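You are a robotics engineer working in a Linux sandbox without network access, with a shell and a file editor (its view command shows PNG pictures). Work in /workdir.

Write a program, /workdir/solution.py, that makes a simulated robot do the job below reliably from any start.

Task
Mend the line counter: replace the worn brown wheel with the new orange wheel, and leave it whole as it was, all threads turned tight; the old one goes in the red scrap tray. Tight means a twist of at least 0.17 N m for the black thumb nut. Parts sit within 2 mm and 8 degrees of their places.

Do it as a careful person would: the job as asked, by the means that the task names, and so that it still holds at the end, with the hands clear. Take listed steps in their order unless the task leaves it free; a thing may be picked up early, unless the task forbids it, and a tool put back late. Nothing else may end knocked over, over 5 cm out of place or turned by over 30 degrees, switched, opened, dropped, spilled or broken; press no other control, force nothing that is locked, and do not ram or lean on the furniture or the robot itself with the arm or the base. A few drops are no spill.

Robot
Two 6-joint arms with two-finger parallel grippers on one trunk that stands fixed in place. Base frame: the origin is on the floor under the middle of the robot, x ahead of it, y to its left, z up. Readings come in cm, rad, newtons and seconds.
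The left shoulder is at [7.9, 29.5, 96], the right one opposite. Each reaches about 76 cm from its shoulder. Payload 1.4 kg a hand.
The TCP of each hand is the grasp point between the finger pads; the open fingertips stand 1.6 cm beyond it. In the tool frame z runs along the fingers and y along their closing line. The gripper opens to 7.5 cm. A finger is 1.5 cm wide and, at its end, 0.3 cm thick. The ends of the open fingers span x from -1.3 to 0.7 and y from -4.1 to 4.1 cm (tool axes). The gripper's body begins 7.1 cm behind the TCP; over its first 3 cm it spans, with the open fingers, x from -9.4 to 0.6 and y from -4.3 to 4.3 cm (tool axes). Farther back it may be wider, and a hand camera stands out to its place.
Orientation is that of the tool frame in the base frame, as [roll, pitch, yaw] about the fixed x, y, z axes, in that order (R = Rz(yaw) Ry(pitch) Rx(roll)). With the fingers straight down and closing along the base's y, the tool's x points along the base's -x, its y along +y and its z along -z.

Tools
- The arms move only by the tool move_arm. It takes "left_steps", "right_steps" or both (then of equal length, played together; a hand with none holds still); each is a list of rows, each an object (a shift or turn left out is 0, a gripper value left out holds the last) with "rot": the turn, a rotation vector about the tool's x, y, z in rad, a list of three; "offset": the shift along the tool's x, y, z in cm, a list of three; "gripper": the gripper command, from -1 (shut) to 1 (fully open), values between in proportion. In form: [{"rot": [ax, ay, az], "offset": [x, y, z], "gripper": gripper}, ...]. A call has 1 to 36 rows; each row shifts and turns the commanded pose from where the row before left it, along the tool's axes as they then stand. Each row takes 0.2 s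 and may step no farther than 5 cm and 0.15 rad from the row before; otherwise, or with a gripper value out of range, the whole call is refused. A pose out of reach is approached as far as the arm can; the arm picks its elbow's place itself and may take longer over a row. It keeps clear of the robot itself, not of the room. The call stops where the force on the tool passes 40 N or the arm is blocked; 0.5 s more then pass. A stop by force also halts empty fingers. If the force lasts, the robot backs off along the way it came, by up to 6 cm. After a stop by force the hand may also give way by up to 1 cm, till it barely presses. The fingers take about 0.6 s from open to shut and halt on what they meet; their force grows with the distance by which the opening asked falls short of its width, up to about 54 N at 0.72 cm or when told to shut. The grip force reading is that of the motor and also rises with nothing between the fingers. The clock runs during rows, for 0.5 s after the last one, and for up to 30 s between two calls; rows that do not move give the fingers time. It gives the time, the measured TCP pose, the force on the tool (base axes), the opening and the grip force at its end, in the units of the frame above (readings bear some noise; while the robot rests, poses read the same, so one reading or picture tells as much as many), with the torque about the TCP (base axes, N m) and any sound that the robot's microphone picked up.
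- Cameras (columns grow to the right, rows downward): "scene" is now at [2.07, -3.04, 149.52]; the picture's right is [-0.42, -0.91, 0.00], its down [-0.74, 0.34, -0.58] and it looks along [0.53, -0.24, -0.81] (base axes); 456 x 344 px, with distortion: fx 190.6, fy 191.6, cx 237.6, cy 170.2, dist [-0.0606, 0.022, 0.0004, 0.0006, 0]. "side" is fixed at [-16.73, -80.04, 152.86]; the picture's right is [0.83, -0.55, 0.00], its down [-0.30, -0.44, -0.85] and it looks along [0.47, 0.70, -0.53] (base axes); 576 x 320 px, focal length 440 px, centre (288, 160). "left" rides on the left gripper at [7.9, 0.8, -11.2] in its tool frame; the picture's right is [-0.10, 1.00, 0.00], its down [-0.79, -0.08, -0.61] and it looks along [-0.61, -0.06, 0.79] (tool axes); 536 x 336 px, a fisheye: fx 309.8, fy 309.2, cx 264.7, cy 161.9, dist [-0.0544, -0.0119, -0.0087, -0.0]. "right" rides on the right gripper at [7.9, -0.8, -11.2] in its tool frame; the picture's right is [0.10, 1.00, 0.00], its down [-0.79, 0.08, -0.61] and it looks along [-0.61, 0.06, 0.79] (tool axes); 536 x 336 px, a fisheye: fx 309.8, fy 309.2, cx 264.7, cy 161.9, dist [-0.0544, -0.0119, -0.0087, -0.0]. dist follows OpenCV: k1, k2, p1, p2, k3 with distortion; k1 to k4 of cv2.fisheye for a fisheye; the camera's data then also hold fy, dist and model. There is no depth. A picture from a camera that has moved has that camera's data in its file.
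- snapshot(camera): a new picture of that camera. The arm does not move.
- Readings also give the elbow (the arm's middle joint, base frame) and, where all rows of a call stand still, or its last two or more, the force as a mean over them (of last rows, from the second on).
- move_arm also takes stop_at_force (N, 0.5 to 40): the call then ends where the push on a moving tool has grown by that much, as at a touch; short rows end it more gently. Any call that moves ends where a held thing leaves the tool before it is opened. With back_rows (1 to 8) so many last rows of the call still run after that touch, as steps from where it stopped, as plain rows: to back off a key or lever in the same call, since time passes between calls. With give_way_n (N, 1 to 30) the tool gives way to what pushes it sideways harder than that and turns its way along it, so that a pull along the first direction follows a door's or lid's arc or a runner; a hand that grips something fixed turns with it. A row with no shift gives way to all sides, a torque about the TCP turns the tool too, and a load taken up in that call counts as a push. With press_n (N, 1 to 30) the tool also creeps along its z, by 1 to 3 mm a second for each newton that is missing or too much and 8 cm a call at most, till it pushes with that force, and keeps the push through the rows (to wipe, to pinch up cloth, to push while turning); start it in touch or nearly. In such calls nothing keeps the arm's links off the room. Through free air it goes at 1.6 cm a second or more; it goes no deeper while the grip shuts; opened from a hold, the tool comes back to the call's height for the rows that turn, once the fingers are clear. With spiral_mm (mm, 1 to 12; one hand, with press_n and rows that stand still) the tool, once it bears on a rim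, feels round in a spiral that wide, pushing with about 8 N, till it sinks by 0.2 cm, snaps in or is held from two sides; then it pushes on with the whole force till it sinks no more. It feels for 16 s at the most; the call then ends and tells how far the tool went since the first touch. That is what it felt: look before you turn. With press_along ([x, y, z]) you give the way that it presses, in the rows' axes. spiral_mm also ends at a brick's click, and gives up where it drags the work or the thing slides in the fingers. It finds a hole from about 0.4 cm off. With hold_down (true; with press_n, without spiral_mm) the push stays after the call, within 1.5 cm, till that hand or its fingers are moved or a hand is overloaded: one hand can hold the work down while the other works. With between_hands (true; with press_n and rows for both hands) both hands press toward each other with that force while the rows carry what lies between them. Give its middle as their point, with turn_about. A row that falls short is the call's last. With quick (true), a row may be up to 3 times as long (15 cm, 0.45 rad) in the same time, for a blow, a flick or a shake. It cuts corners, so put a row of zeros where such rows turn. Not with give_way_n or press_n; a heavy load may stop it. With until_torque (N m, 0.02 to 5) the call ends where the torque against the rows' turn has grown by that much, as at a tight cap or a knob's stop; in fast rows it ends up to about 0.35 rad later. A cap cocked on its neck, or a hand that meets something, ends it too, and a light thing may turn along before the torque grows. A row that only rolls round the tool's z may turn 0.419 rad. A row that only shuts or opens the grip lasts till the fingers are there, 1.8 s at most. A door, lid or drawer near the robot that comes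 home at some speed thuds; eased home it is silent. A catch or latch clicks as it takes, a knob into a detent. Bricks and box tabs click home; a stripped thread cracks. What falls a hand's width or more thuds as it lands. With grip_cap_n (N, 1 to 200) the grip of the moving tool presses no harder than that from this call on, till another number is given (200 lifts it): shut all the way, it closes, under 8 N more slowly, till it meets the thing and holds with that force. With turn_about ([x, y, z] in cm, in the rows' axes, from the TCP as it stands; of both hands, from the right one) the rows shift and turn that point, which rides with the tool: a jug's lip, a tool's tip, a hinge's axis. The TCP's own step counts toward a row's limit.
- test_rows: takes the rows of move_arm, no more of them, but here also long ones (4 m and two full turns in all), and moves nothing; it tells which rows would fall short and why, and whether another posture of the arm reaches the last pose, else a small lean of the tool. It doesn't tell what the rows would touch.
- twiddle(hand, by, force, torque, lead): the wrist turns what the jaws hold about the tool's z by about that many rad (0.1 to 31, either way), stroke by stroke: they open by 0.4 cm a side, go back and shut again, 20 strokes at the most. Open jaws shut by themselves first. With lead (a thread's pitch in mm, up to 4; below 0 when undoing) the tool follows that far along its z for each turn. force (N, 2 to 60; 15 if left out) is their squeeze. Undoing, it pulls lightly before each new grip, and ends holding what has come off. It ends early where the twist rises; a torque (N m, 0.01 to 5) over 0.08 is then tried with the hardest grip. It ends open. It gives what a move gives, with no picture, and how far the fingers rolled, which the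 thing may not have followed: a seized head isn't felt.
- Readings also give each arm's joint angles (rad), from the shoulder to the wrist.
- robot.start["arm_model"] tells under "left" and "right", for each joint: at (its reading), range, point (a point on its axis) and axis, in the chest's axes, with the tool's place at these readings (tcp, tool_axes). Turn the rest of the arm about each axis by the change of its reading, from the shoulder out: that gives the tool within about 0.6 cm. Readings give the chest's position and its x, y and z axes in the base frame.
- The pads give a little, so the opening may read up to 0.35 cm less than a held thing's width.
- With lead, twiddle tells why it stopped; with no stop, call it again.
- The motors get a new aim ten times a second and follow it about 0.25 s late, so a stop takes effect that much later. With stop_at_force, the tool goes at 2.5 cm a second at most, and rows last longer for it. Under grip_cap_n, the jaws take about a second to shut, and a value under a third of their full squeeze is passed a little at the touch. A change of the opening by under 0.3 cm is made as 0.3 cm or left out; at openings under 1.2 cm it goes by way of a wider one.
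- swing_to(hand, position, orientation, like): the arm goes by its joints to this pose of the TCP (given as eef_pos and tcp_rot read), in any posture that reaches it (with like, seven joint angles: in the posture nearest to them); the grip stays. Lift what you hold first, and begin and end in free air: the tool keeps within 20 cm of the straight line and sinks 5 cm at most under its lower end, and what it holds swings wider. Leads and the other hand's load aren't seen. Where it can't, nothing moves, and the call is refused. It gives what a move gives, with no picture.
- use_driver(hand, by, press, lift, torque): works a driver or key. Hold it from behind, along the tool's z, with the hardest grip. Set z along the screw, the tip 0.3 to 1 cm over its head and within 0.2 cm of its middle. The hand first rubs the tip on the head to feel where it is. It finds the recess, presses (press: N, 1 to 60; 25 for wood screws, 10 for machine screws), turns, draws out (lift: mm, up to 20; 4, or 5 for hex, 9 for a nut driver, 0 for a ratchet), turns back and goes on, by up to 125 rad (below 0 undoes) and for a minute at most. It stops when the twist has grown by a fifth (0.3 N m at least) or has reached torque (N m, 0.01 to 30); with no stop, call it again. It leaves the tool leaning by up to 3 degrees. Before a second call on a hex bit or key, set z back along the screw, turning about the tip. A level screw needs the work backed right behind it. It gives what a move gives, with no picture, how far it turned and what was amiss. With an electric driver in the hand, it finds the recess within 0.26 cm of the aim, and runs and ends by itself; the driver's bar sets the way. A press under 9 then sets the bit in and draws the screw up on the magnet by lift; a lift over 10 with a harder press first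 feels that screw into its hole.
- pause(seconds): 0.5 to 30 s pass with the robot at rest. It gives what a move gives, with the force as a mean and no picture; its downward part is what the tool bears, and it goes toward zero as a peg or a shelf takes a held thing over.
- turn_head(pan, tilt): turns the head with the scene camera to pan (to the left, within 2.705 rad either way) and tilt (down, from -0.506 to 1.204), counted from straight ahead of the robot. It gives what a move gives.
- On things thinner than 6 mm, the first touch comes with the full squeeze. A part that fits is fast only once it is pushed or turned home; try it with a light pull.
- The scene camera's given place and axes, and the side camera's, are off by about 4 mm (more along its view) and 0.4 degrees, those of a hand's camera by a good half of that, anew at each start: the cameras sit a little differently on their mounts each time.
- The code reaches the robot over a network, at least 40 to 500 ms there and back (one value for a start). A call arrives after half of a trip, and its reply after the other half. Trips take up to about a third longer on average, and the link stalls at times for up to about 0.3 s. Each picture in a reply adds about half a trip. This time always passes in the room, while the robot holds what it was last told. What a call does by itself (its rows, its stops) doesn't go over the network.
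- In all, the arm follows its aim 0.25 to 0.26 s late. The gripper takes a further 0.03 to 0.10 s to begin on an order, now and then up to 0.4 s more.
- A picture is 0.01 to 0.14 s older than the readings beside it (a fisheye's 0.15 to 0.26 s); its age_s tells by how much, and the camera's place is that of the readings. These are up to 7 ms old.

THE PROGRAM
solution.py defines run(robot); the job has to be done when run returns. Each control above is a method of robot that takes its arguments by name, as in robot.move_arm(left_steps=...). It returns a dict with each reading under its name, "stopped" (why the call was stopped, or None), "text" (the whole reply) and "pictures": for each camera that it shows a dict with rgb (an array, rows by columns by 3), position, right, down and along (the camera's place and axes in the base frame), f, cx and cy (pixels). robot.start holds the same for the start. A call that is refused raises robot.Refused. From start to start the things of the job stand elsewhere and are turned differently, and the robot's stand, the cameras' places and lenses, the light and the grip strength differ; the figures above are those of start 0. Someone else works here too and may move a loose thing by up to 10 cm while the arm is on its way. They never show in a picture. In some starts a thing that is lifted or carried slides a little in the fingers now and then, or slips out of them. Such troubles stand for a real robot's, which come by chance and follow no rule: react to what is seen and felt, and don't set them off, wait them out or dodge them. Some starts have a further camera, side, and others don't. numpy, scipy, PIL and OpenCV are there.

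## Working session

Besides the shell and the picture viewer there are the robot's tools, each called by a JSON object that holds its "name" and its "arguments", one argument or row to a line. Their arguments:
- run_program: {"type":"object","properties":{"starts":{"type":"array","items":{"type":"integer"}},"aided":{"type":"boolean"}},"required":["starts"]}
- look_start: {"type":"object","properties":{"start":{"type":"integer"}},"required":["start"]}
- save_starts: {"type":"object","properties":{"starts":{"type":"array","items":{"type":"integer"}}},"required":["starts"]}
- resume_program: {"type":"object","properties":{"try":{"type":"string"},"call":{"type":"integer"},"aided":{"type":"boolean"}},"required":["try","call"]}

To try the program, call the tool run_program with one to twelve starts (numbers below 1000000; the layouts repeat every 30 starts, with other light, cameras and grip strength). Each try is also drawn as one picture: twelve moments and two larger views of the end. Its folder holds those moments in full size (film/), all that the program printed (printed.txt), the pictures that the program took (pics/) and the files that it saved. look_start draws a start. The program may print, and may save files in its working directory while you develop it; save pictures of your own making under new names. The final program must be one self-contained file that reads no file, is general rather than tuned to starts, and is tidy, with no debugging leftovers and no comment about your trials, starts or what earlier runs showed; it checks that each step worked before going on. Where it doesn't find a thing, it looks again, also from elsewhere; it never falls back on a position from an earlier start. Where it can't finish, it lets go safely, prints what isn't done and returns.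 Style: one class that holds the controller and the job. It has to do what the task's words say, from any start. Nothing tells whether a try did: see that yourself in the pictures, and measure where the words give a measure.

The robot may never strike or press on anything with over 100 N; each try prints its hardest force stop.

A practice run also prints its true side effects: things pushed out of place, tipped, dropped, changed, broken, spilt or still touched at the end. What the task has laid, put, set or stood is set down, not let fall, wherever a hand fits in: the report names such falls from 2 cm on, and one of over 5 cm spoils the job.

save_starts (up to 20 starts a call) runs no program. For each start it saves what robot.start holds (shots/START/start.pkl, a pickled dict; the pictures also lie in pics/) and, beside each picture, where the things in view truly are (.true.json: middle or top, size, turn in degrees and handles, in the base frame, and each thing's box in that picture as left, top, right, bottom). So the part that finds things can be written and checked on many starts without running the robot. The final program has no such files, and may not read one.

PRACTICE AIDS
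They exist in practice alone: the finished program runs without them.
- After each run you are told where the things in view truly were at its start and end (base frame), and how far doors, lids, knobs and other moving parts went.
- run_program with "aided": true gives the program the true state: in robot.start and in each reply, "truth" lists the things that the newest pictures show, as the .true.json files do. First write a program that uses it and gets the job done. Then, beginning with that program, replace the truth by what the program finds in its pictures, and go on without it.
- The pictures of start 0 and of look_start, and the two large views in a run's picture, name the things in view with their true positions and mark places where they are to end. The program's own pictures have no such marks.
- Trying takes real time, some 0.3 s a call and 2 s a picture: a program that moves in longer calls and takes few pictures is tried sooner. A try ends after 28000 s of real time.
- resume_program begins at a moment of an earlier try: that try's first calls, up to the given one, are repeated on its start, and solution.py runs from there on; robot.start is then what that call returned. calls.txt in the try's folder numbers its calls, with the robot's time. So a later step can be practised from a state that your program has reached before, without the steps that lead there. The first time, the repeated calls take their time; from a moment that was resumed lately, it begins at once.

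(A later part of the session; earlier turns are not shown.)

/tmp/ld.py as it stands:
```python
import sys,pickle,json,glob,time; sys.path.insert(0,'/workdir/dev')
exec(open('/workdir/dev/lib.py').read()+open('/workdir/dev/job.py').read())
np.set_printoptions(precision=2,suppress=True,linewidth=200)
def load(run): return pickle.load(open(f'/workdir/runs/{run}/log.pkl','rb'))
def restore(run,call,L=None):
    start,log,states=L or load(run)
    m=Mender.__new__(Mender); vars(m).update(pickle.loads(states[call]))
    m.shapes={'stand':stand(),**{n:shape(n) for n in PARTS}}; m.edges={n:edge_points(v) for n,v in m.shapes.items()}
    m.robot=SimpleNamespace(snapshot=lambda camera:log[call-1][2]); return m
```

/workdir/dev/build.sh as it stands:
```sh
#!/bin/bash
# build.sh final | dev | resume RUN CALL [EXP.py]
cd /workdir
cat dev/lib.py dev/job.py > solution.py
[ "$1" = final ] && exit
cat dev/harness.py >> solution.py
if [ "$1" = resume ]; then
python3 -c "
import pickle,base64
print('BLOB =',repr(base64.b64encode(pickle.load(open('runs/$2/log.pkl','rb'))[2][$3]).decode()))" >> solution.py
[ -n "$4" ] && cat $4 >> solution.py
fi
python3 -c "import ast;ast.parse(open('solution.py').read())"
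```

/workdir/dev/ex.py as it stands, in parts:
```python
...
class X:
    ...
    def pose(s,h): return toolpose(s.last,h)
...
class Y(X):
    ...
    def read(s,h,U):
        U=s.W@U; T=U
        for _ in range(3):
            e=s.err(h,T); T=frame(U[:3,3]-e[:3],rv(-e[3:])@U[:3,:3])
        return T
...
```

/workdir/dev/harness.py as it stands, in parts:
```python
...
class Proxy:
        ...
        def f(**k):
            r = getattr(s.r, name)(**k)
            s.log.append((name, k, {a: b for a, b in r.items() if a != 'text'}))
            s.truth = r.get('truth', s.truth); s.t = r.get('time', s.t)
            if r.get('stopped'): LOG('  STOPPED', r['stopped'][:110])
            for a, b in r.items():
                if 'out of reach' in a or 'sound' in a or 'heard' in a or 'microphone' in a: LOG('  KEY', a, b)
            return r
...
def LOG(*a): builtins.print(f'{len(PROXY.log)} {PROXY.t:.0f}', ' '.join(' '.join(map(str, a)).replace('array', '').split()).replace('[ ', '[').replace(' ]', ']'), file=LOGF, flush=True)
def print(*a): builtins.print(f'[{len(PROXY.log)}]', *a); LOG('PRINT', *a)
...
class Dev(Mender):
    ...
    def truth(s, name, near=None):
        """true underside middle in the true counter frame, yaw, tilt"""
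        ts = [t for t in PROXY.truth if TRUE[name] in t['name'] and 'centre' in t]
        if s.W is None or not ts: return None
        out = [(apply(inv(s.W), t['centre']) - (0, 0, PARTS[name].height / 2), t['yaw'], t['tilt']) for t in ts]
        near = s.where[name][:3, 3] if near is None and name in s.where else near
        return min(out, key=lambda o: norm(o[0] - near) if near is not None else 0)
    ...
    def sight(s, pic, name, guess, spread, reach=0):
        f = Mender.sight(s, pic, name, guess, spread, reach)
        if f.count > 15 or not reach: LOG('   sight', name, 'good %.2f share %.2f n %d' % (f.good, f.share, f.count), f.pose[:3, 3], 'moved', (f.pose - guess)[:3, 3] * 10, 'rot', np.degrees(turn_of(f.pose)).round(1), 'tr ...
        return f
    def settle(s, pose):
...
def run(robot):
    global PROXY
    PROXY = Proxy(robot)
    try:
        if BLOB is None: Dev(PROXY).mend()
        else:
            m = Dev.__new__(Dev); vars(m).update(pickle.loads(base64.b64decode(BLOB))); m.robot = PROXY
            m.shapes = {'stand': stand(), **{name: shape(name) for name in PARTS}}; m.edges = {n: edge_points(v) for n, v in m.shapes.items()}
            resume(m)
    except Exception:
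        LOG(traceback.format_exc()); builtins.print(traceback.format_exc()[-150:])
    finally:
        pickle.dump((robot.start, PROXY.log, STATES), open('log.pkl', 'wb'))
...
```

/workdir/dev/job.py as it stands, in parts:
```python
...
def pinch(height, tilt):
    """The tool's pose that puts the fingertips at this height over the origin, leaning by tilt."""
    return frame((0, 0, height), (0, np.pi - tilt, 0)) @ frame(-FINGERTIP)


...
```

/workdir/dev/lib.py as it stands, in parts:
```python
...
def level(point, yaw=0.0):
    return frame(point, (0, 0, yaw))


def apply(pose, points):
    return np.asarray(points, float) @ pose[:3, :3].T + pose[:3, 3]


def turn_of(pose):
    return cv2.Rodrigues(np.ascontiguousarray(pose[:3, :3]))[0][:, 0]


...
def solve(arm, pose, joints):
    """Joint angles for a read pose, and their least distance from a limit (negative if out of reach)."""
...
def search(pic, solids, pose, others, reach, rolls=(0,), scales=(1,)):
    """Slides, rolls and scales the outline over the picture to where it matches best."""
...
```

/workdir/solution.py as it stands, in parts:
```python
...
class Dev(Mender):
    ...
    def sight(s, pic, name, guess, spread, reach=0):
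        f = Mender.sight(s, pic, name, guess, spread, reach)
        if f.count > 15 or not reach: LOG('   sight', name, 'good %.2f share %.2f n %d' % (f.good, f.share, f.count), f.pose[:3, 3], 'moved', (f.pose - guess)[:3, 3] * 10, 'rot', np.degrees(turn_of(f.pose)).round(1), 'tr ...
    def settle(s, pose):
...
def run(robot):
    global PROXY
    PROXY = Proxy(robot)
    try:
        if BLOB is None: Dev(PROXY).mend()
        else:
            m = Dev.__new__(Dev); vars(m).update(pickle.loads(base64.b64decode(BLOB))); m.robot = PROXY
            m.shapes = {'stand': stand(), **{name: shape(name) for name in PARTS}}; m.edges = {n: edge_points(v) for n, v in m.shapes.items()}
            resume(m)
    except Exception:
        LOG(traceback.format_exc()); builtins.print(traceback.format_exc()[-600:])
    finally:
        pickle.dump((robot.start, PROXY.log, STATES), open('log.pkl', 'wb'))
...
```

{"name": "run_program", "arguments": {
  "starts": [2,9,16,6],
  "aided": true
}}

```text
start 2: the program ran to its end; ended at 486 s after 273 calls; force stops 0; side effects: counter wheel worn is still touched; picture: runs/015_start2/film.png
truly, at the start (base frame, cm): new orange wheel middle [55.8, 5.1, 74.8], turned 122.0 degrees; brass counter gear middle [46.5, 9.5, 78.9], turned -90.0 degrees; dial bridge middle [46.5, 9.5, 81.0], turned -90.0 degrees; black thumb nut middle [46.5, 15.3, 81.3], turned -90.0 degrees; black thumb nut middle [46.5, 3.7, 81.3], turned -90.0 degrees; worn brown wheel middle [46.5, 9.5, 76.6], turned -90.0 degrees; scrap tray top [47.1, -10.5, 74.4], turned 65.0 degrees; red scrap tray middle [47.1, -10.5, 75.5], turned 65.0 degrees
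truly, at the end (base frame, cm): new orange wheel middle [55.8, 5.1, 74.8], turned 122.0 degrees; white spacer middle [39.8, 20.7, 74.5], turned -90.0 degrees; brass counter gear middle [37.0, -0.1, 74.5], turned -90.0 degrees; dial bridge middle [35.4, 11.3, 75.4], turned -90.0 degrees; black thumb nut middle [29.0, 14.5, 74.7], turned -46.0 degrees; black thumb nut middle [34.4, 22.8, 74.7], turned -58.0 degrees; worn brown wheel middle [48.2, 33.0, 88.1], turned -87.0 degrees; scrap tray top [47.1, -10.5, 74.4], turned 65.0 degrees; leaflet middle [72.6, 10.1, 87.3], turned -91.0 degrees; red scrap tray middle [47.1, -10.5, 75.5], turned 65.0 degrees; green t-shirt middle [54.9, -48.5, 74.2], its own corners (two of the hem, then the upper outer ends) [[28.9, -66.8, 74.2], [28.9, -30.3, 74.3], [67.6, -21.1, 74.3], [67.6, -76.0, 74.3]], the middle of its top edge [77.3, -48.5, 74.2], 100% lying open
~~~~~~^^^^^^^^^^^^
  File "solution.py", line 1119, in move
    self.set_down(goal, plan.end_yaw - plan.turn)
    ~~~~~~~~~~~~~^^^^^^^^^^^^^^^^^^^^^^^^^^^^^^^^
  File "solution.py", line 960, in set_down
    self.seek('tray')
    ~~~~~~~~~^^^^^^^^
  File "solution.py", line 794, in seek
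    if pic and self.spot(pic, name):
               ~~~~~~~~~^^^^^^^^^^^
  File "solution.py", line 767, in spot
    found.rating = found.good * min(1, found.share / 0.6) - max(0, abs(found.pose[2, 3] - guess[2, 3]) - 0.25)
                   ^^^^^^^^^^
AttributeError: 'NoneType' object has no attribute 'good'

start 9: the program ran to its end; ended at 207 s after 116 calls; force stops 0; side effects: counter nut0 is still touched; picture: runs/015_start9/film.png
truly, at the start (base frame, cm): new orange wheel middle [44.9, 4.4, 74.8], turned 79.0 degrees; dial bridge middle [46.5, -10.5, 81.0], turned -90.0 degrees; black thumb nut middle [46.5, -4.7, 81.3], turned -90.0 degrees; black thumb nut middle [46.5, -16.3, 81.3], turned -90.0 degrees; worn brown wheel middle [46.5, -10.5, 76.6], turned -90.0 degrees; scrap tray top [41.0, -31.0, 74.4], turned -72.0 degrees; red scrap tray middle [41.0, -31.0, 75.5], turned -72.0 degrees; leaflet middle [67.9, -17.3, 87.3], turned -97.0 degrees
truly, at the end (base frame, cm): new orange wheel middle [44.9, 4.4, 74.8], turned 79.0 degrees; dial bridge middle [46.5, -10.5, 81.0], turned -90.0 degrees; black thumb nut middle [28.9, -10.9, 75.9], turned -130.0 degrees; black thumb nut middle [46.5, -16.3, 81.3], turned -90.0 degrees; worn brown wheel middle [46.5, -10.5, 76.6], turned -90.0 degrees; scrap tray top [41.0, -31.0, 74.4], turned -72.0 degrees; red scrap tray middle [41.0, -31.0, 75.5], turned -72.0 degrees; leaflet middle [67.9, -17.3, 87.3], turned -97.0 degrees
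[86] Trying again: the left nut came down on something.
[91] Trying again: the left nut came down on something.
[96] Trying again: the left nut came down on something.
[101] Trying again: the left nut came down on something.
[106] Trying again: the left nut came down on something.
[111] Trying again: the left nut came down on something.
[116] Trying again: the left nut came down on something.
l last):
  File "solution.py", line 1238, in run
    if BLOB is None: Dev(PROXY).mend()
                     ~~~~~~~~~~~~~~~^^
  File "solution.py", line 1161, in mend
    self.step(name, goal)
    ~~~~~~~~~^^^^^^^^^^^^
  File "solution.py", line 1209, in step
    s.mark(f'===== {s.todo} {name} -> {goal}'); return Mender.step(s, name, goal)
                                                       ~~~~~~~~~~~^^^^^^^^^^^^^^^
  File "solution.py", line 1152, in step
    raise RuntimeError(f'the {name} could not be brought to the {goal}')
RuntimeError: the left nut could not be brought to the table

start 16: the program ran to its end; ended at 503 s after 314 calls; force stops 0; side effects: none; picture: runs/015_start16/film.png
truly, at the start (base frame, cm): new orange wheel middle [39.9, 1.1, 74.8], turned -147.0 degrees; brass counter gear middle [51.5, 4.5, 78.9], turned -90.0 degrees; dial bridge middle [51.5, 4.5, 81.0], turned -90.0 degrees; black thumb nut middle [51.5, 10.3, 81.3], turned -90.0 degrees; black thumb nut middle [51.5, -1.3, 81.3], turned -90.0 degrees; worn brown wheel middle [51.5, 4.5, 76.6], turned -90.0 degrees; scrap tray top [45.3, -12.7, 74.4], turned -104.0 degrees; red scrap tray middle [45.3, -12.7, 75.5], turned -104.0 degrees
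truly, at the end (base frame, cm): new orange wheel middle [39.9, 1.1, 74.8], turned -147.0 degrees; white spacer middle [46.4, 15.7, 74.5], turned -91.0 degrees; brass counter gear middle [34.1, 8.8, 74.5], turned -91.0 degrees; dial bridge middle [40.3, 14.0, 75.4], turned -90.0 degrees; black thumb nut middle [36.0, -5.0, 74.7], turned -93.0 degrees; black thumb nut middle [34.1, 13.9, 74.7], turned -63.0 degrees; worn brown wheel middle [51.5, 4.5, 76.6], turned -90.0 degrees; scrap tray top [45.3, -12.7, 74.4], turned -104.0 degrees; leaflet middle [70.2, 2.9, 87.3], turned -88.0 degrees; red scrap tray middle [45.3, -12.7, 75.5], turned -104.0 degrees
tep(s, name, goal)
                                                       ~~~~~~~~~~~^^^^^^^^^^^^^^^
  File "solution.py", line 1149, in step
    return self.move(name, goal)
           ~~~~~~~~~^^^^^^^^^^^^
  File "solution.py", line 1125, in move
    if not self.spot(self.look(), name) or self.place_of(name) != goal:
           ~~~~~~~~~^^^^^^^^^^^^^^^^^^^
  File "solution.py", line 767, in spot
    found.rating = found.good * min(1, found.share / 0.6) - max(0, abs(found.pose[2, 3] - guess[2, 3]) - 0.25)
                   ^^^^^^^^^^
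AttributeError: 'NoneType' object has no attribute 'good'

start 6: the program ran to its end; ended at 577 s after 317 calls; force stops 0; side effects: none; picture: runs/015_start6/film.png
truly, at the start (base frame, cm): new orange wheel middle [33.1, 10.8, 74.8], turned 26.0 degrees; brass counter gear middle [47.4, 4.2, 78.9], turned -45.0 degrees; dial bridge middle [47.4, 4.2, 81.0], turned -45.0 degrees; black thumb nut middle [43.3, 8.3, 81.3], turned -45.0 degrees; black thumb nut middle [51.5, 0.1, 81.3], turned -45.0 degrees; worn brown wheel middle [47.4, 4.2, 76.6], turned -45.0 degrees; scrap tray top [62.6, -9.0, 74.4], turned -142.0 degrees; leaflet middle [62.4, 18.5, 87.3], turned -44.0 degrees; red scrap tray middle [62.6, -9.0, 75.5], turned -142.0 degrees
truly, at the end (base frame, cm): new orange wheel middle [33.1, 10.8, 74.8], turned 26.0 degrees; white spacer middle [34.9, -7.7, 74.5], turned -45.0 degrees; brass counter gear middle [49.6, -9.7, 74.5], turned -45.0 degrees; dial bridge middle [39.4, -3.6, 75.4], turned -45.0 degrees; black thumb nut middle [31.6, -3.8, 74.7], turned -3.0 degrees; black thumb nut middle [38.6, -11.7, 74.7], turned -59.0 degrees; worn brown wheel middle [47.4, 4.3, 76.6], turned -45.0 degrees; scrap tray top [62.6, -9.0, 74.4], turned -142.0 degrees; red scrap tray middle [62.6, -9.0, 75.5], turned -142.0 degrees; leaflet middle [62.4, 18.5, 87.3], turned -44.0 degrees
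le "solution.py", line 1209, in step
    s.mark(f'===== {s.todo} {name} -> {goal}'); return Mender.step(s, name, goal)
                                                       ~~~~~~~~~~~^^^^^^^^^^^^^^^
  File "solution.py", line 1149, in step
    return self.move(name, goal)
           ~~~~~~~~~^^^^^^^^^^^^
  File "solution.py", line 1113, in move
    plan, threaded = self.approach(name, goal), 'nut' in name
                     ~~~~~~~~~~~~~^^^^^^^^^^^^
  File "solution.py", line 897, in approach
    raise RuntimeError(f'the {name} is out of reach')
RuntimeError: the old wheel is out of reach
```

```bash
cd /workdir && python3 - <<'E'
p='dev/harness.py'; s=open(p).read()
s=s.replace("s.truth(name, f.pose[:3, 3])); return f","s.truth(name, f.pose[:3, 3]))\n        return f")
s=s.replace("builtins.print(traceback.format_exc()[-600:])","builtins.print(traceback.format_exc()[-150:])")
open(p,'w').write(s)
E
grep -v stroke runs/015_start2/dbg.txt | cut -c1-170 | head -90; echo; grep -v stroke runs/015_start9/dbg.txt | cut -c1-170 | head -22
```

```text
4 5 counter [47.45 10.6 74.] -0.0 {'tray': ([1.24, -20.12]), 'new wheel': ([9.4, -4.4])}
4 5 MARK ===== 0 left nut -> table
4 5 plan ('left', 'tilt 15', ([0., 0., -100., 90.]), 'cost 1.0') to [-17.2 4.8 0.] 6.1s
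7 12 look good 0.98 share 0.55 n 485 tip [-6.39 1.01 14.32] moved [5.54 11.24 2.62]
7 12 mount [-2.92 -0.17 0.88 -0.39 -0.04 0.07]
9 17 look good 0.97 share 0.45 n 495 tip [-0.08 5.73 10.69] moved [0.49 -0.58 0.72]
11 22 look good 0.99 share 0.20 n 271 tip [0.18 5.59 10.14] moved [2.71 -0.76 -0.11]
14 31 look good 0.88 share 0.47 n 414 tip [-0.12 5.4 10.1] moved [2.59 2.61 0.84]
19 43 settle 5 miss [0.9 -0.32 -0.26] bias [2.27 -0.28 1.91]
20 45 glide miss [-0.49 -0.41 1.37] F [0.7, 0.3, 1.8]
81 159 look good 0.90 share 0.14 n 86 tip [-17.3 4.87 5.04] moved [0. 0. 0.]
83 163 KEY left hand out of reach, approached as far as the arm can row 5 (row 5: the arm would meet the robot's body; short by 0.3 cm and 0.0 rad)
83 163 glide miss [3.19 -1.85 -8.47] F [0.2, 0.0, 1.6] load [-17.53 4.99 0.34] true (([-17.4, 5. , 0.5]), -46.0, 1)
87 167 look good 0.92 share 0.20 n 125 tip [-17.38 4.87 4.9] moved [-1.36 -0.64 -0.88]
87 167 sight left nut good 1.00 share 1.00 n 58 [-17.47 5.01 -0.17] moved [0.61 0.2 -1.66] rot [-0. 0.2 -20.6] true (([-17.5, 5. , 0.]), -46.0, 0)
87 167 MARK ===== 1 right nut -> table
87 167 plan ('left', 'tilt 20', ([0., 0., -100., 60.]), 'cost 1.1') to [-11.6 13.2 0.] 4.1s
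89 174 look good 0.98 share 0.40 n 440 tip [0.08 -5.64 10.29] moved [1.05 1.64 -0.86]
91 178 look good 0.94 share 0.44 n 391 tip [-0.04 -6.07 9.97] moved [1.21 -1.63 0.26]
93 186 look good 0.94 share 0.19 n 240 tip [0.06 -5.71 9.94] moved [0.8 1.18 0.12]
98 198 settle 5 miss [-0.22 0.53 -1.94] bias [3.31 0.29 7.03]
99 200 glide miss [0.47 -0.51 1.85] F [0.7, -0.1, 1.7]
171 322 look good 0.87 share 0.44 n 254 tip [-11.99 13.19 5.08] moved [-1.88 -0.89 0.94]
173 326 glide miss [3.36 -1.46 -4.13] F [-2.0, 0.4, 5.3] load [-11.95 13.34 -0.1] true (([-11.8, 13.2, 0.]), -58.0, 1)
177 330 look good 0.84 share 0.35 n 196 tip [-11.88 13.25 4.97] moved [-0.36 -0.24 -0.2]
177 330 sight right nut good 1.00 share 1.00 n 58 [-12.2 13.36 -0.05] moved [-2.54 0.21 -0.49] rot [0.1 0.2 10.5] true (([-12.1, 13.3, 0.]), -58.0, 0)
177 330 MARK ===== 2 bridge -> table
177 330 plan ('left', 'tilt 20', ([0., 0.]), 'cost 0.0') to [-10.8 1.6 0.] 0.4s
180 335 look good 0.98 share 0.42 n 450 tip [0.05 0.17 10.7] moved [-0.7 0.86 -0.29]
182 339 settle 2 miss [-0.23 -0.72 1.59] bias [3.15 -0.22 8.15]
183 340 glide miss [0.35 -0.27 0.15] F [-0.7, 0.5, 0.4]
186 343 look good 0.92 share 0.32 n 246 tip [-0.06 0.04 6.93] moved [0.46 0.26 -0.34]
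186 343 sight bridge good 0.98 share 0.70 n 294 [0.01 0.01 5.59] moved [-0.47 0.16 -0.08] rot [0.1 0.1 0.1] true (([0. , 0. , 5.6]), -90.0, 0)
189 348 look good 0.86 share 0.28 n 131 tip [-11.34 1.92 5.61] moved [-0.43 0.52 -0.54]
191 352 glide miss [2.54 -1.14 -4.77] F [-1.1, 0.1, 5.7] load [-11.08 1.72 -0.04] true (([-10.9, 1.7, 0.]), -90.0, 1)
195 357 look good 0.92 share 0.47 n 237 tip [-11.15 1.68 6.] moved [-0.94 -1.04 0.15]
195 357 sight bridge good 1.00 share 0.92 n 332 [-11.12 1.81 -0.06] moved [-0.44 0.94 -0.57] rot [0. 0.2 -0.2] true (([-11.1, 1.8, 0.]), -90.0, 0)
195 357 MARK ===== 3 gear -> table
195 357 plan ('left', 'tilt 20', ([0., 0.]), 'cost 0.0') to [-9.2 -10. 0.] 1.2s
197 361 look good 0.95 share 0.56 n 422 tip [-0.05 -0.2 8.35] moved [-0.66 -1.1 -0.16]
202 373 settle 5 miss [-1.2 0.74 -0.54] bias [3.23 1.07 6.88]
203 374 glide miss [1.07 -0.15 0.95] F [1.6, 0.3, 1.4]
206 378 look good 0.93 share 0.64 n 497 tip [-0.18 0.01 4.34] moved [0.57 0.3 -0.29]
206 378 sight gear good 0.95 share 0.54 n 40 [0.01 -0.02 4.4] moved [-0.69 -0.42 -0.01] rot [-0.1 0.1 -0.5] true (([0. , 0. , 4.4]), -91.0, 0)
209 383 look good 0.87 share 0.52 n 227 tip [-9.75 -9.53 4.25] moved [0.22 1.57 -0.65]
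211 387 glide miss [3.89 -3.19 -9.] F [-2.7, 2.7, 5.8] load [-9.59 -9.68 0.39] true (([-9.4, -9.6, 0.4]), -90.0, 1)
215 391 look good 0.90 share 0.52 n 235 tip [-9.75 -9.16 4.81] moved [-1.6 -1.24 -0.25]
215 391 sight gear good 0.80 share 1.00 n 52 [-9.64 -9.59 0.09] moved [-0.52 0.85 0.89] rot [-0. 0.2 6.3] true (([-9.5, -9.6, 0.]), -90.0, 0)
215 391 sight gear good 0.83 share 1.00 n 55 [-9.64 -9.57 0.08] moved [-4.37 -3.74 0.82] rot [-0.4 -0. -177.1] true (([-9.5, -9.6, 0.]), -90.0, 0)
215 391 MARK ===== 4 spacer -> table
215 391 plan ('left', 'tilt 15', ([0., 0.]), 'cost 0.7') to [-6.8 11.2 0.] 1.1s
218 396 look good 0.96 share 0.68 n 496 tip [0.08 -0.02 7.05] moved [0.21 -0.87 0.34]
221 403 settle 3 miss [-0.27 0.61 -1.88] bias [4.35 0.04 6.55]
222 405 glide miss [0.66 0.64 1.09] F [-0.5, -0.6, 0.7]
226 409 look good 0.92 share 0.71 n 528 tip [0.02 -0.02 3.67] moved [0.57 0.58 -0.16]
226 409 sight spacer good 1.00 share 0.43 n 22 [-0.01 0.01 3.43] moved [-0.75 -0.68 0.3] rot [-0. -0. -0.2] true (([0. , 0. , 3.4]), -90.0, 0)
229 414 look good 0.90 share 0.62 n 275 tip [-7. 11.08 4.73] moved [-0.99 -0.56 1.04]
231 418 glide miss [1.91 -1.09 -5.72] F [-1.3, 0.5, 7.9] load [-7. 11.3 0.07] true (([-6.8, 11.2, 0.]), -90.0, 1)
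235 422 look good 0.94 share 0.58 n 275 tip [-6.53 11.07 4.93] moved [-0.58 -0.08 -0.09]
235 422 sight spacer good 1.00 share 1.00 n 41 [-6.76 11.34 0.07] moved [2.37 0.34 0.73] rot [-0. 0. 11.8] true (([-6.7, 11.2, 0.]), -90.0, 0)
235 422 MARK ===== 5 old wheel -> tray
235 422 plan ('left', 'tilt 30', ([0., -20.]), 'cost 1.1') to [1.24 -20.12 0.4] 1.1s
238 428 look good 0.91 share 0.63 n 429 tip [-0.04 0.24 5.3] moved [0.3 1.47 -1.18]
240 432 settle 2 miss [0.53 -0.51 1.28] bias [4.72 -0.32 7.45]
241 433 glide miss [0.92 -0.7 1.43] F [0.5, -2.0, 1.7]
244 436 look good 0.82 share 0.49 n 243 tip [-0.22 -0. 1.93] moved [-0.4 -0.9 -0.5]
244 436 sight old wheel good 0.97 share 0.77 n 148 [0.15 -0.01 1.7] moved [2.13 0.74 -1.01] rot [0. -0.2 -0.3] true (([0. , 0. , 1.8]), -90.0, 0)
247 442 look good 0.85 share 0.25 n 75 tip [0.65 -19.9 6.21] moved [0. 0. 0.]
247 442 sight tray good 0.71 share 0.20 n 120 [0.56 -20.34 0.13] moved [-6.78 -2.16 1.35] rot [-0. 0.5 65.] true (([0.6, -20. , 0.]), 65.0, 0)
247 442 sight tray good 0.52 share 0.20 n 87 [1.07 -20.58 0.14] moved [-12.84 0.47 1.4] rot [0.1 0.1 65.] true (([0.6, -20. , 0.]), 65.0, 0)
249 446 look good 0.95 share 0.40 n 124 tip [-3.87 -17.95 13.43] moved [-1.46 1.05 0.27]
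249 446 sight tray good 0.94 share 0.19 n 103 [0.6 -20.36 -0.] moved [-6.45 -2.44 -0.02] rot [0.2 1. 64.4] true (([0.6, -20. , 0.]), 65.0, 0)
249 446 sight tray good 0.94 share 0.19 n 102 [0.58 -20.36 -0.01] moved [-8.16 -1.59 -0.07] rot [0.3 1.1 64.6] true (([0.6, -20. , 0.]), 65.0, 0)
251 449 look good 0.97 share 0.09 n 38 tip [2.34 -10.98 12.8] moved [0. 0. 0.]
251 449 sight tray good 0.82 share 0.28 n 128 [0.77 -20.48 -0.45] moved [-4.7 -3.58 -4.47] rot [-0.4 0.2 65.4] true (([0.6, -20. , 0.]), 65.0, 0)
251 449 sight tray good 0.83 share 0.28 n 130 [0.76 -20.47 -0.44] moved [-5.96 0.06 -4.44] rot [-0.5 0.2 65.4] true (([0.6, -20. , 0.]), 65.0, 0)
253 452 look good 0.92 share 0.50 n 112 tip [-11.32 -23.69 13.34] moved [-0.45 -0.19 0.1]
253 452 sight tray good 0.97 share 0.25 n 121 [0.81 -20.34 -0.17] moved [-4.29 -2.16 -1.68] rot [0.9 0.7 65.2] true (([0.6, -20. , 0.]), 65.0, 0)
253 452 sight tray good 0.96 share 0.25 n 121 [0.81 -20.34 -0.17] moved [-8.28 -6.17 -1.68] rot [0.9 0.7 65.2] true (([0.6, -20. , 0.]), 65.0, 0)
255 455 look good 0.91 share 0.71 n 186 tip [-11.94 -13.04 12.99] moved [-3.23 -1.85 0.67]
255 455 sight tray good 0.98 share 0.19 n 88 [0.85 -20.46 -0.15] moved [-3.92 -3.44 -1.54] rot [0.8 0.3 65.4] true (([0.6, -20. , 0.]), 65.0, 0)
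255 455 sight tray good 0.76 share 0.21 n 71 [1.27 -21.72 0.03] moved [4.67 0.8 0.28] rot [0. -0.2 155.5] true (([0.6, -20. , 0.]), 65.0, 0)
256 458 KEY left hand out of reach, approached as far as the arm can row 6 (row 6: the arm would meet the other arm; short by 1.3 cm and 0.0 rad)
257 458 look good 0.92 share 0.81 n 158 tip [-19.56 -22.86 13.36] moved [-1.04 0.65 -0.21]
257 458 sight tray good 0.98 share 0.14 n 53 [0.65 -20.26 -0.09] moved [-5.85 -1.44 -0.89] rot [0.4 0.9 63.5] true (([0.6, -20. , 0.]), 65.0, 0)
257 458 sight tray good 0.62 share 0.14 n 34 [1.05 -19.7 -0.15] moved [-58.35 16.26 -1.54] rot [0.5 0.7 64.] true (([0.6, -20. , 0.]), 65.0, 0)
259 461 look good 0.96 share 0.46 n 101 tip [-21.44 -13.04 13.18] moved [-1.72 0.27 -0.85]
259 461 sight tray good 0.98 share 0.12 n 43 [0.87 -20.31 -0.21] moved [-3.68 -1.94 -2.1] rot [0.3 1. 64.8] true (([0.6, -20. , 0.]), 65.0, 0)
259 461 sight tray good 0.81 share 0.08 n 25 [-0.17 -18.89 -0.04] moved [-55.67 -2.89 -0.41] rot [0.2 0.1 154.5] true (([0.6, -20. , 0.]), 65.0, 0)
261 465 look good 0.97 share 0.43 n 180 tip [1.44 -0.1 13.67] moved [-0.57 -0.97 0.14]

4 6 counter [46.65 -9.8 74.] -0.0 {'tray': ([-4.63, -20.61]), 'new wheel': ([-1.4, 15.2])}
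4 6 MARK ===== 0 left nut -> table
4 6 plan ('right', 'tilt 15', ([0., 0., -70., 100.]), 'cost 1.5') to [-17.2 -0. 0.] 12.3s
7 18 look good 0.98 share 0.55 n 476 tip [-6.94 0.46 14.1] moved [-1.22 3.97 -0.41]
7 18 mount [-0.01 -1.49 -1.08 0.07 -0.09 -0.04]
9 22 look good 1.00 share 0.41 n 465 tip [-0. 5.77 10.86] moved [-0.14 1.76 0.29]
11 28 look good 0.95 share 0.21 n 264 tip [0.19 5.83 10.22] moved [1.53 -0.82 0.54]
13 36 look good 0.95 share 0.43 n 394 tip [0.11 6.18 10.21] moved [1.21 1.2 -0.13]
17 45 settle 4 miss [-0.03 0.73 1.68] bias [1.79 -0.34 2.21]
18 47 glide miss [0.03 -0.02 0.69] F [-0.9, -0.2, 0.8]
84 167 look good 0.91 share 0.16 n 101 tip [-17.36 -0.07 4.8] moved [-0.76 1.61 -1.6]
86 170 KEY right hand out of reach, approached as far as the arm can row 2 (row 2: the arm would meet the robot's body; short by 0.3 cm and 0.0 rad)
86 170 glide miss [1.44 2.55 -16.05] F [-0.3, 0.6, 1.3] load [-17.35 -0.25 1.11] true (([-17.4, -0.1, 1.2]), -131.0, 1)
86 170 PRINT Trying again: the left nut came down on something.
89 173 look good 0.90 share 0.19 n 120 tip [-17.08 -0.53 4.86] moved [-0.11 -0.43 -0.18]
90 175 KEY right hand out of reach, approached as far as the arm can row 3 (row 3: the arm would meet the robot's body; short by 0.6 cm and 0.0 rad)
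91 176 KEY right hand out of reach, approached as far as the arm can row 2 (row 2: the arm would meet the robot's body; short by 1.5 cm and 0.035 rad)
91 176 glide miss [3.83 5.15 -11.35] F [-0.8, -2.6, 0.1] load [-17.59 -0.52 0.64] true (([-17.5, -0.5, 0.7]), -131.0, 2)
91 176 PRINT Trying again: the left nut came down on something.
94 180 look good 0.91 share 0.22 n 144 tip [-16.23 0.73 5.36] moved [0.31 -0.23 0.27]
96 183 KEY right hand out of reach, approached as far as the arm can row 5 (row 5: the arm would meet the robot's body; short by 0.3 cm and 0.0 rad)
96 183 glide miss [-2.7 -1.22 -15.4] F [1.4, 0.3, 0.6] load [-16.93 0.13 1.04] true (([-16.9, 0.1, 1.1]), -131.0, 1)
```

```bash
cd /workdir && grep -E "settle|glide|KEY|plan|PRINT|STOP" runs/015_start16/dbg.txt | cut -c1-150 | head -40; echo; grep -E "settle|glide|KEY|plan|PRINT|STOP|counter" runs/015_start6/dbg.txt | cut -c1-150 | head -40; grep stroke runs/015_start6/dbg.txt | cut -c1-110 | sed -n '1,8p;22,27p'; cat > /tmp/t5.py <<'E'
exec(open('/tmp/ld.py').read())
start,log,states=load('015_start2')
for c in list(range(202,206))+[83]:
    r=log[c-1][2]; print(c,log[c-1][0],[x.get('offset') for x in log[c-1][1].get('left_steps',[])][:4],r.get('left_eef_pos'),r.get('left_tcp_rot'),r.get('left_joint angles'),r.get('left_finger_gap'))
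start,log,states=load('015_start9')
for c in 86,90,91,96:
    r=log[c-1][2]; print(c,r.get('right_eef_pos'),r.get('right_tcp_rot'),r.get('right_joint angles'))
E
python3 /tmp/t5.py
```

```text
4 6 plan ('left', 'tilt 20', ([0., 0., -100., 70.]), 'cost 1.3') to [-15.6 -9.6 0.] 8.0s
17 40 settle 4 miss [-0.13 0.1 -0.54] bias [1.57 -0.73 2.49]
18 42 glide miss [-0.63 -0.06 0.15] F [-0.1, 0.5, 0.8]
86 170 glide miss [0.42 -0.85 -5.2] F [-0.3, 0.1, 4.0] load [-15.64 -9.51 0.02] true (([-15.5, -9.5, 0.]), -93.0, 1)
90 174 plan ('left', 'tilt 25', ([0., 0., -70., 0.]), 'cost 3.8') to [-17.2 9.6 0.] 7.8s
98 196 settle 2 miss [-0.54 0.95 0.09] bias [1.19 -0.07 2.56]
99 198 glide miss [2.38 -1.77 6.49] F [1.9, -1.0, -0.5]
256 414 glide miss [4.76 -0.2 -5.38] F [-1.5, 1.2, 9.1] load [-17.68 9.63 0.04] true (([-17.4, 9.4, 0.]), -63.0, 0)
260 418 plan ('left', 'tilt 20', ([0., 0.]), 'cost 0.0') to [-10.8 9.6 0.] 0.6s
264 426 settle 2 miss [-0.05 -0.35 1.34] bias [1.16 -0.32 3.49]
265 428 glide miss [0.82 0.21 -0.76] F [0.3, 0.2, 2.6]
273 440 glide miss [5.38 -0.56 -5.42] F [0.0, 0.8, 6.2] load [-11.36 9.66 0.05] true (([-11.1, 9.5, 0.]), -90.0, 1)
277 444 plan ('left', 'tilt 20', ([0., 0.]), 'cost 0.0') to [-17.2 4. 0.] 1.3s
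283 456 settle 3 miss [-0.32 0.4 -1.82] bias [1.15 -0.62 1.09]
284 458 glide miss [0.91 -0.19 0.88] F [0.7, -0.6, 1.5]
292 470 glide miss [6.06 -3.51 -9.54] F [-4.7, 5.0, 13.6] load [-17.79 4.35 0.46] true (([-17.4, 4.3, 0.4]), -91.0, 1)
296 474 plan ('left', 'tilt 20', ([0., 0.]), 'cost 0.8') to [-4.8 11.6 0.] 1.1s
300 483 settle 2 miss [0.77 -0.53 0.79] bias [1.69 -0.99 1.64]
301 484 glide miss [1.53 0.27 0.99] F [0.5, -0.5, 1.1]
310 498 glide miss [4.13 1.13 -5.62] F [-1.6, 0.2, 7.0] load [-5.21 11.49 0.07] true (([-5.1, 11.2, 0.]), -91.0, 0)

4 6 counter [47.47 4.87 74.] 45.0 {'tray': ([1.71, -19.72]), 'new wheel': ([-6.65, 16.31])}
4 6 plan ('left', 'tilt 15', ([0., 0., -100., 30.]), 'cost 2.7') to [-17.2 5.2 0.] 10.7s
16 43 settle 3 miss [-0.05 -0.1 -0.67] bias [1.45 -1.11 2.07]
17 44 glide miss [-1.29 0.23 0.27] F [0.0, -0.8, 1.8]
105 201 glide miss [0.14 -1.36 -4.64] F [0.3, 0.4, 3.3] load [-17.11 5.31 -0.05] true (([-16.83, 5.37, 0.]), -3.0, 1)
109 206 plan ('right', 'tilt 25', ([0., 0., -50., 30.]), 'cost 4.1') to [-17.2 -5.2 0.] 8.7s
122 246 settle 3 miss [-0.37 -0.04 -1.72] bias [0.78 0.68 2.92]
123 248 glide miss [0.68 0.78 3.49] F [2.0, 1.5, 0.9]
260 478 glide miss [3.67 1.63 -3.95] F [-1.7, 1.0, 5.1] load [-17.58 -5.05 -0.11] true (([-17.47, -5.02, 0.]), -59.0, 0)
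264 483 plan ('right', 'tilt 25', ([0., 0.]), 'cost 0.3') to [-10.8 -0. 0.] 0.4s
268 492 settle 2 miss [0.62 0.56 0.09] bias [1.22 1.07 2.99]
269 494 glide miss [0.64 -0.08 0.36] F [0.2, -0.8, 0.8]
277 507 glide miss [2.06 0.18 -4.45] F [-2.2, -1.4, 3.6] load [-10.97 0.14 -0.06] true (([-10.96, 0.07, 0.]), -45.0, 0)
281 512 plan ('right', 'tilt 20', ([0., 0.]), 'cost 0.2') to [-8. -11.6 0.] 1.3s
285 522 settle 2 miss [0.09 -0.18 -1.64] bias [1.28 0.95 1.83]
286 524 glide miss [0.1 0.4 0.64] F [0.7, 0.4, 1.8]
295 539 glide miss [4.42 1. -7.11] F [-2.6, -1.6, 4.8] load [-8.38 -11.35 0.21] true (([-8.27, -11.38, 0.3]), -45.0, 1)
299 544 plan ('right', 'tilt 20', ([0., 0.]), 'cost 0.9') to [-16.8 -0. 0.] 1.3s
304 555 settle 2 miss [-0.05 0.23 0.7] bias [1.24 1.11 2.33]
305 557 glide miss [-0.86 -0.7 -0.31] F [0.4, 0.8, 2.0]
313 571 glide miss [4.78 -1.8 -4.27] F [-2.2, 0.2, 4.8] load [-17.01 0.47 -0.07] true (([-16.97, 0.42, 0.]), -45.0, 0)
317 576 plan None to [1.71 -19.72 0.4] 1.4s
317 576 Traceback (most recent call last): File "solution.py", line 1238, in run if BLOB is None: Dev(PROXY).mend() ~~~~~~~~~~~~~~~^^ File "solution.p
20 50 stroke [-0.14 0.12 0.06] M [-0.19, -0.42, -0.11] grip 2.35 54.8 true (([-0. , 5.8, 6.6]), 86.0, 0)
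23 55 stroke [-0.01 -0.22 0.23] M [0.02, -0.04, 0.07] grip 4.06 0.0 true (([-0. , 5.8, 6.6]), 86.0, 0)
25 59 stroke [-0.06 0.09 0.07] M [-0.04, -0.27, -0.15] grip 2.37 54.9 true (([-0. , 5.8, 6.7]), -142.0, 0)
28 64 stroke [-0.05 -0. 0.31] M [0.06, -0.02, 0.07] grip 4.06 0.0 true (([-0. , 5.8, 6.7]), -142.0, 0)
30 68 stroke [-0.1 0.1 0.07] M [-0.16, -0.22, -0.08] grip 2.37 54.0 true (([-0. , 5.8, 6.7]), -11.0, 0)
33 72 stroke [0. -0.23 0.35] M [0.0, -0.04, 0.08] grip 4.07 0.1 true (([-0. , 5.8, 6.7]), -11.0, 0)
35 76 stroke [-0.09 0.12 0.05] M [-0.11, -0.33, -0.07] grip 2.38 53.8 true (([-0. , 5.8, 6.7]), 120.0, 0)
38 81 stroke [-0.02 -0.24 0.3] M [0.04, -0.07, 0.09] grip 3.98 0.0 true (([-0. , 5.8, 6.7]), 120.0, 0)
73 144 stroke [0.09 -0.24 0.25] M [0.03, -0.05, 0.07] grip 4.04 0.1 true (([-0. , 5.8, 7.]), -43.0, 0)
75 148 stroke [-0.09 0.09 0.04] M [-0.15, -0.27, -0.07] grip 2.34 54.0 true (([-0. , 5.8, 7.]), 88.0, 0)
78 152 stroke [-0.05 -0.14 0.27] M [0.02, -0.02, 0.0] grip 4.04 0.0 true (([-0. , 5.8, 7.]), 88.0, 0)
80 156 stroke [-0.13 0.11 0.06] M [-0.08, -0.12, -0.04] grip 2.35 54.3 true (([-0. , 5.8, 7.1]), -140.0, 0)
83 161 stroke [0.02 -0.15 0.23] M [0.04, -0.07, 0.05] grip 4.06 0.0 true (([-0. , 5.8, 7.1]), -139.0, 0)
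85 165 stroke [-0.1 0.1 0.02] M [-0.16, -0.32, -0.08] grip 2.37 54.5 true (([-0. , 5.8, 7.1]), -7.0, 0)
202 move_arm [[0.26, -0.18, 0.51], [-0.22, 0.48, -0.78], [0.21, -0.41, 0.71], [-0.18, 0.38, -0.62]] [46.6, 9.49, 81.0] [3.112, 0.326, 3.098] [0.489, 0.73, 0.0, 1.506, 0.621, 1.737, 0.426] 4.46
203 move_arm [[0.98, 0.21, 1.05], [0.09, -0.04, 0.21], [0.1, -0.04, 0.22], None] [46.38, 9.57, 80.15] [3.11, 0.321, 3.098] [0.489, 0.74, 0.0, 1.525, 0.597, 1.737, 0.426] 4.46
204 move_arm [[0.03, 0.0, 0.09], [0.04, -0.0, 0.1], None, None] [46.35, 9.61, 79.95] [3.11, 0.321, 3.098] [0.489, 0.742, 0.0, 1.531, 0.59, 1.737, 0.426] 4.46
205 move_arm [None, None, None] [46.25, 9.54, 79.72] [3.114, 0.32, 3.098] [0.489, 0.745, 0.0, 1.536, 0.581, 1.731, 0.428] 2.89
83 move_arm [[0.07, 0.0, 0.27], [0.06, 0.0, 0.27], [0.07, 0.0, 0.28], [0.06, 0.0, 0.27]] [29.08, 14.45, 76.33] [3.119, 0.223, 3.094] [0.593, 0.372, 0.0, 2.34, 0.248, 1.705, 0.536] 2.38
86 [29.13, -10.41, 77.31] [-3.112, 0.26, -3.094] [0.717, 0.394, 0.0, 2.244, 0.314, 1.756, 0.656]
90 [29.07, -10.74, 77.43] [-3.098, 0.267, -3.093] [0.717, 0.386, 0.0, 2.253, 0.318, 1.77, 0.654]
91 [28.91, -10.62, 76.85] [-3.103, 0.253, -3.091] [0.717, 0.408, 0.0, 2.25, 0.305, 1.758, 0.654]
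96 [29.5, -10.0, 77.23] [-3.122, 0.276, -3.094] [0.719, 0.401, 0.0, 2.241, 0.295, 1.756, 0.656]
```

```bash
cd /workdir && cat > /tmp/e2.py <<'E'
import re
def resume(m):
    arm=m.arms[1]; first=True
    for y,z,tilt,yaw in [(y,z,t,w) for y in (10,0,-10,-20,-30) for z in (74.5,82) for t,w in ((0,0),(10,0),(20,0),(30,0),(20,40),(20,-40),(20,80))]:
        poses=[level((x,y,z),np.radians(yaw))@pinch(0,np.radians(tilt)) for x in np.arange(40,19,-1)]
        rows=[];c=arm.command
        for p in poses:
            d=inv(c)@p; rows.append({'offset':d[:3,3].tolist(),'rot':turn_of(d).tolist()}); c=p
        r=m.robot.r.test_rows(right_steps=rows)
        if first: LOG(r.keys(), r['text'][:600]); first=False
        t=r['text']; k=re.search(r'row (\d+)',t)
        i=int(k.group(1))-1 if k else None
        LOG(y,z,tilt,yaw,'x',k and 40-i, k and apply(poses[i],(11.9,0,-12.3)).round(1), re.findall(r'would meet[^;]*|limit[^;]*',t)[:1], k and solve(arm,poses[i],arm.home)[0])
E
dev/build.sh resume 015_start9 4 /tmp/e2.py
```

```text
(no output)
```

{"name": "resume_program", "arguments": {
  "try": "015_start9",
  "call": 4,
  "aided": true
}}

```text
start 9: the program ran to its end; ended at 20 s after 70 calls; force stops 0; side effects: none; picture: runs/016_start9/film.png
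truly, at the start (base frame, cm): new orange wheel middle [44.9, 4.4, 74.8], turned 79.0 degrees; dial bridge middle [46.5, -10.5, 81.0], turned -90.0 degrees; black thumb nut middle [46.5, -4.7, 81.3], turned -90.0 degrees; black thumb nut middle [46.5, -16.3, 81.3], turned -90.0 degrees; worn brown wheel middle [46.5, -10.5, 76.6], turned -90.0 degrees; scrap tray top [41.0, -31.0, 74.4], turned -72.0 degrees; red scrap tray middle [41.0, -31.0, 75.5], turned -72.0 degrees; leaflet middle [67.9, -17.3, 87.3], turned -97.0 degrees
truly, at the end (base frame, cm): new orange wheel middle [44.9, 4.4, 74.8], turned 79.0 degrees; brass counter gear middle [46.5, -10.5, 78.9], turned -90.0 degrees; dial bridge middle [46.5, -10.5, 81.0], turned -90.0 degrees; black thumb nut middle [46.5, -4.7, 81.3], turned -90.0 degrees; black thumb nut middle [46.5, -16.3, 81.3], turned -90.0 degrees; worn brown wheel middle [46.5, -10.5, 76.6], turned -90.0 degrees; scrap tray top [41.0, -31.0, 74.4], turned -72.0 degrees; red scrap tray middle [41.0, -31.0, 75.5], turned -72.0 degrees; leaflet middle [67.9, -17.3, 87.3], turned -97.0 degrees
```

```bash
cd /workdir && head -c 900 runs/016_start9/dbg.txt; echo; cut -d' ' -f3- runs/016_start9/dbg.txt | tail -n +2 | sed "s/would meet //" | cut -c1-110 | awk '$2==74.5 || ($3==20 && $4==0)'
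```

```text
0 6 dict_keys(['stopped', 'text', 'right hand would fall short', 'truth', 'pictures']) right hand would fall short: row 1, 2, 3 (row 1: the arm can't take that pose from this posture; short by 2.5 cm and 0.0 rad; another posture of the arm reaches the last pose)
0 6 10 74.5 0 0 x 40 [28.3 10. 88.4] [] [0.8 1.61 0.45 1.54 1.57 0.8]
0 6 10 74.5 10 0 x 27 [13.1 10. 86.2] ["would meet the robot's body"] [1.06 0.91 1.38 0.77 1.72 1.05]
0 6 10 74.5 20 0 x 30 [14.2 10. 83.6] ["would meet the robot's body"] [1.07 0.88 1.44 0.65 1.87 1.04]
0 6 10 74.5 30 0 x 31 [13.9 10. 80.7] ["would meet the robot's body"] [1.11 0.84 1.55 0.5 2.04 1.05]
0 6 10 74.5 20 40 x 27 [14.9 -0.1 83.6] ["would meet the robot's body"] [1.1 0.77 1.65 0.39 1.71 0.38]
0 6 10 74.5 20 -40 x 28 [15.9 20.1 83.6] ["would meet the robot's body"] [1.11 0.97 1.27 0.99 1.91 1.82]
0 6 10 74.5 20 80 x 22 [19.3 -5.5 83.6] ["would meet t
10 74.5 0 0 x 40 [28.3 10. 88.4] [] [0.8 1.61 0.45 1.54 1.57 0.8]
10 74.5 10 0 x 27 [13.1 10. 86.2] ["the robot's body"] [1.06 0.91 1.38 0.77 1.72 1.05]
10 74.5 20 0 x 30 [14.2 10. 83.6] ["the robot's body"] [1.07 0.88 1.44 0.65 1.87 1.04]
10 74.5 30 0 x 31 [13.9 10. 80.7] ["the robot's body"] [1.11 0.84 1.55 0.5 2.04 1.05]
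10 74.5 20 40 x 27 [14.9 -0.1 83.6] ["the robot's body"] [1.1 0.77 1.65 0.39 1.71 0.38]
10 74.5 20 -40 x 28 [15.9 20.1 83.6] ["the robot's body"] [1.11 0.97 1.27 0.99 1.91 1.82]
10 74.5 20 80 x 22 [19.3 -5.5 83.6] ["the robot's body"] [1.18 0.7 1.79 0.31 1.5 -0.2]
10 82 20 0 x None None [] None
0 74.5 0 0 x None None [] None
0 74.5 10 0 x 27 [13.1 0. 86.2] ["the robot's body"] [0.93 0.63 1.89 0.51 1.71 0.92]
0 74.5 20 0 x 30 [14.2 0. 83.6] ["the robot's body"] [0.94 0.61 1.95 0.37 1.85 0.91]
0 74.5 30 0 x 31 [13.9 0. 80.7] ["the robot's body"] [0.99 0.58 2.05 0.2 2. 0.92]
0 74.5 20 40 x 26 [13.9 -10.1 83.6] ["the robot's body"] [1. 0.51 2.14 0.16 1.67 0.28]
0 74.5 20 -40 x 28 [15.9 10.1 83.6] ["the robot's body"] [0.99 0.67 1.84 0.68 1.92 1.69]
0 74.5 20 80 x 22 [19.3 -15.5 83.6] ["the robot's body"] [1.06 0.46 2.23 0.12 1.46 -0.32]
0 82 20 0 x None None [] None
-10 74.5 0 0 x None None [] None
-10 74.5 10 0 x 27 [13.1 -10. 86.2] ["the robot's body"] [0.73 0.43 2.26 0.32 1.69 0.72]
-10 74.5 20 0 x 30 [14.2 -10. 83.6] ["the robot's body"] [0.74 0.4 2.32 0.16 1.8 0.7]
-10 74.5 30 0 x 31 [13.9 -10. 80.7] ["the robot's body"] [0.79 0.37 2.43 -0.05 1.93 0.72]
-10 74.5 20 40 x 26 [13.9 -20.1 83.6] ["the robot's body"] [0.79 0.3 2.49 0. 1.6 0.09]
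-10 74.5 20 -40 x 28 [15.9 0.1 83.6] ["the robot's body"] [0.8 0.43 2.25 0.43 1.92 1.5]
-10 74.5 20 80 x 22 [19.3 -25.5 83.6] ["the robot's body"] [0.86 0.24 2.58 0.02 1.39 -0.51]
-10 82 20 0 x None None [] None
-20 74.5 0 0 x None None [] None
-20 74.5 10 0 x 27 [13.1 -20. 86.2] ["the robot's body"] [0.42 0.27 2.51 0.2 1.64 0.41]
-20 74.5 20 0 x 30 [14.2 -20. 83.6] ["the robot's body"] [0.42 0.25 2.57 0. 1.71 0.4]
-20 74.5 30 0 x 31 [13.9 -20. 80.7] ["the robot's body"] [0.47 0.21 2.71 -0.25 1.8 0.41]
-20 74.5 20 40 x 26 [13.9 -30.1 83.6] ["the robot's body"] [0.44 0.14 2.73 -0.06 1.48 -0.24]
-20 74.5 20 -40 x 28 [15.9 -9.9 83.6] ["the robot's body"] [0.5 0.25 2.55 0.22 1.9 1.18]
-20 74.5 20 80 x 22 [19.3 -35.5 83.6] ["the robot's body"] [0.48 0.06 2.8 0.06 1.3 -0.89]
-20 82 20 0 x None None [] None
-30 74.5 0 0 x 20 [8.3 -30. 88.4] ["the robot's body"] [-0. 0.16 2.71 0.28 1.57 -0.]
-30 74.5 10 0 x 27 [13.1 -30. 86.2] ["the robot's body"] [-0. 0.21 2.6 0.16 1.57 -0.]
-30 74.5 20 0 x 30 [14.2 -30. 83.6] ["the robot's body"] [-0. 0.18 2.67 -0.06 1.57 -0.]
-30 74.5 30 0 x 31 [13.9 -30. 80.7] ["the robot's body"] [-0. 0.15 2.81 -0.35 1.57 -0.]
-30 74.5 20 40 x 26 [13.9 -40.1 83.6] ["the robot's body"] [-0.07 0.08 2.78 0.02 1.33 -0.73]
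-30 74.5 20 -40 x 28 [15.9 -19.9 83.6] ["the robot's body"] [0.06 0.15 2.7 0.04 1.81 0.73]
-30 74.5 20 80 x 22 [19.3 -45.5 83.6] ["the robot's body"] [-0.12 0.03 2.82 0.27 1.22 -1.51]
-30 82 20 0 x 25 [9.2 -30. 91.1] ["the robot's body"] [-0. -0.35 2.7 0.44 1.57 -0.]
```

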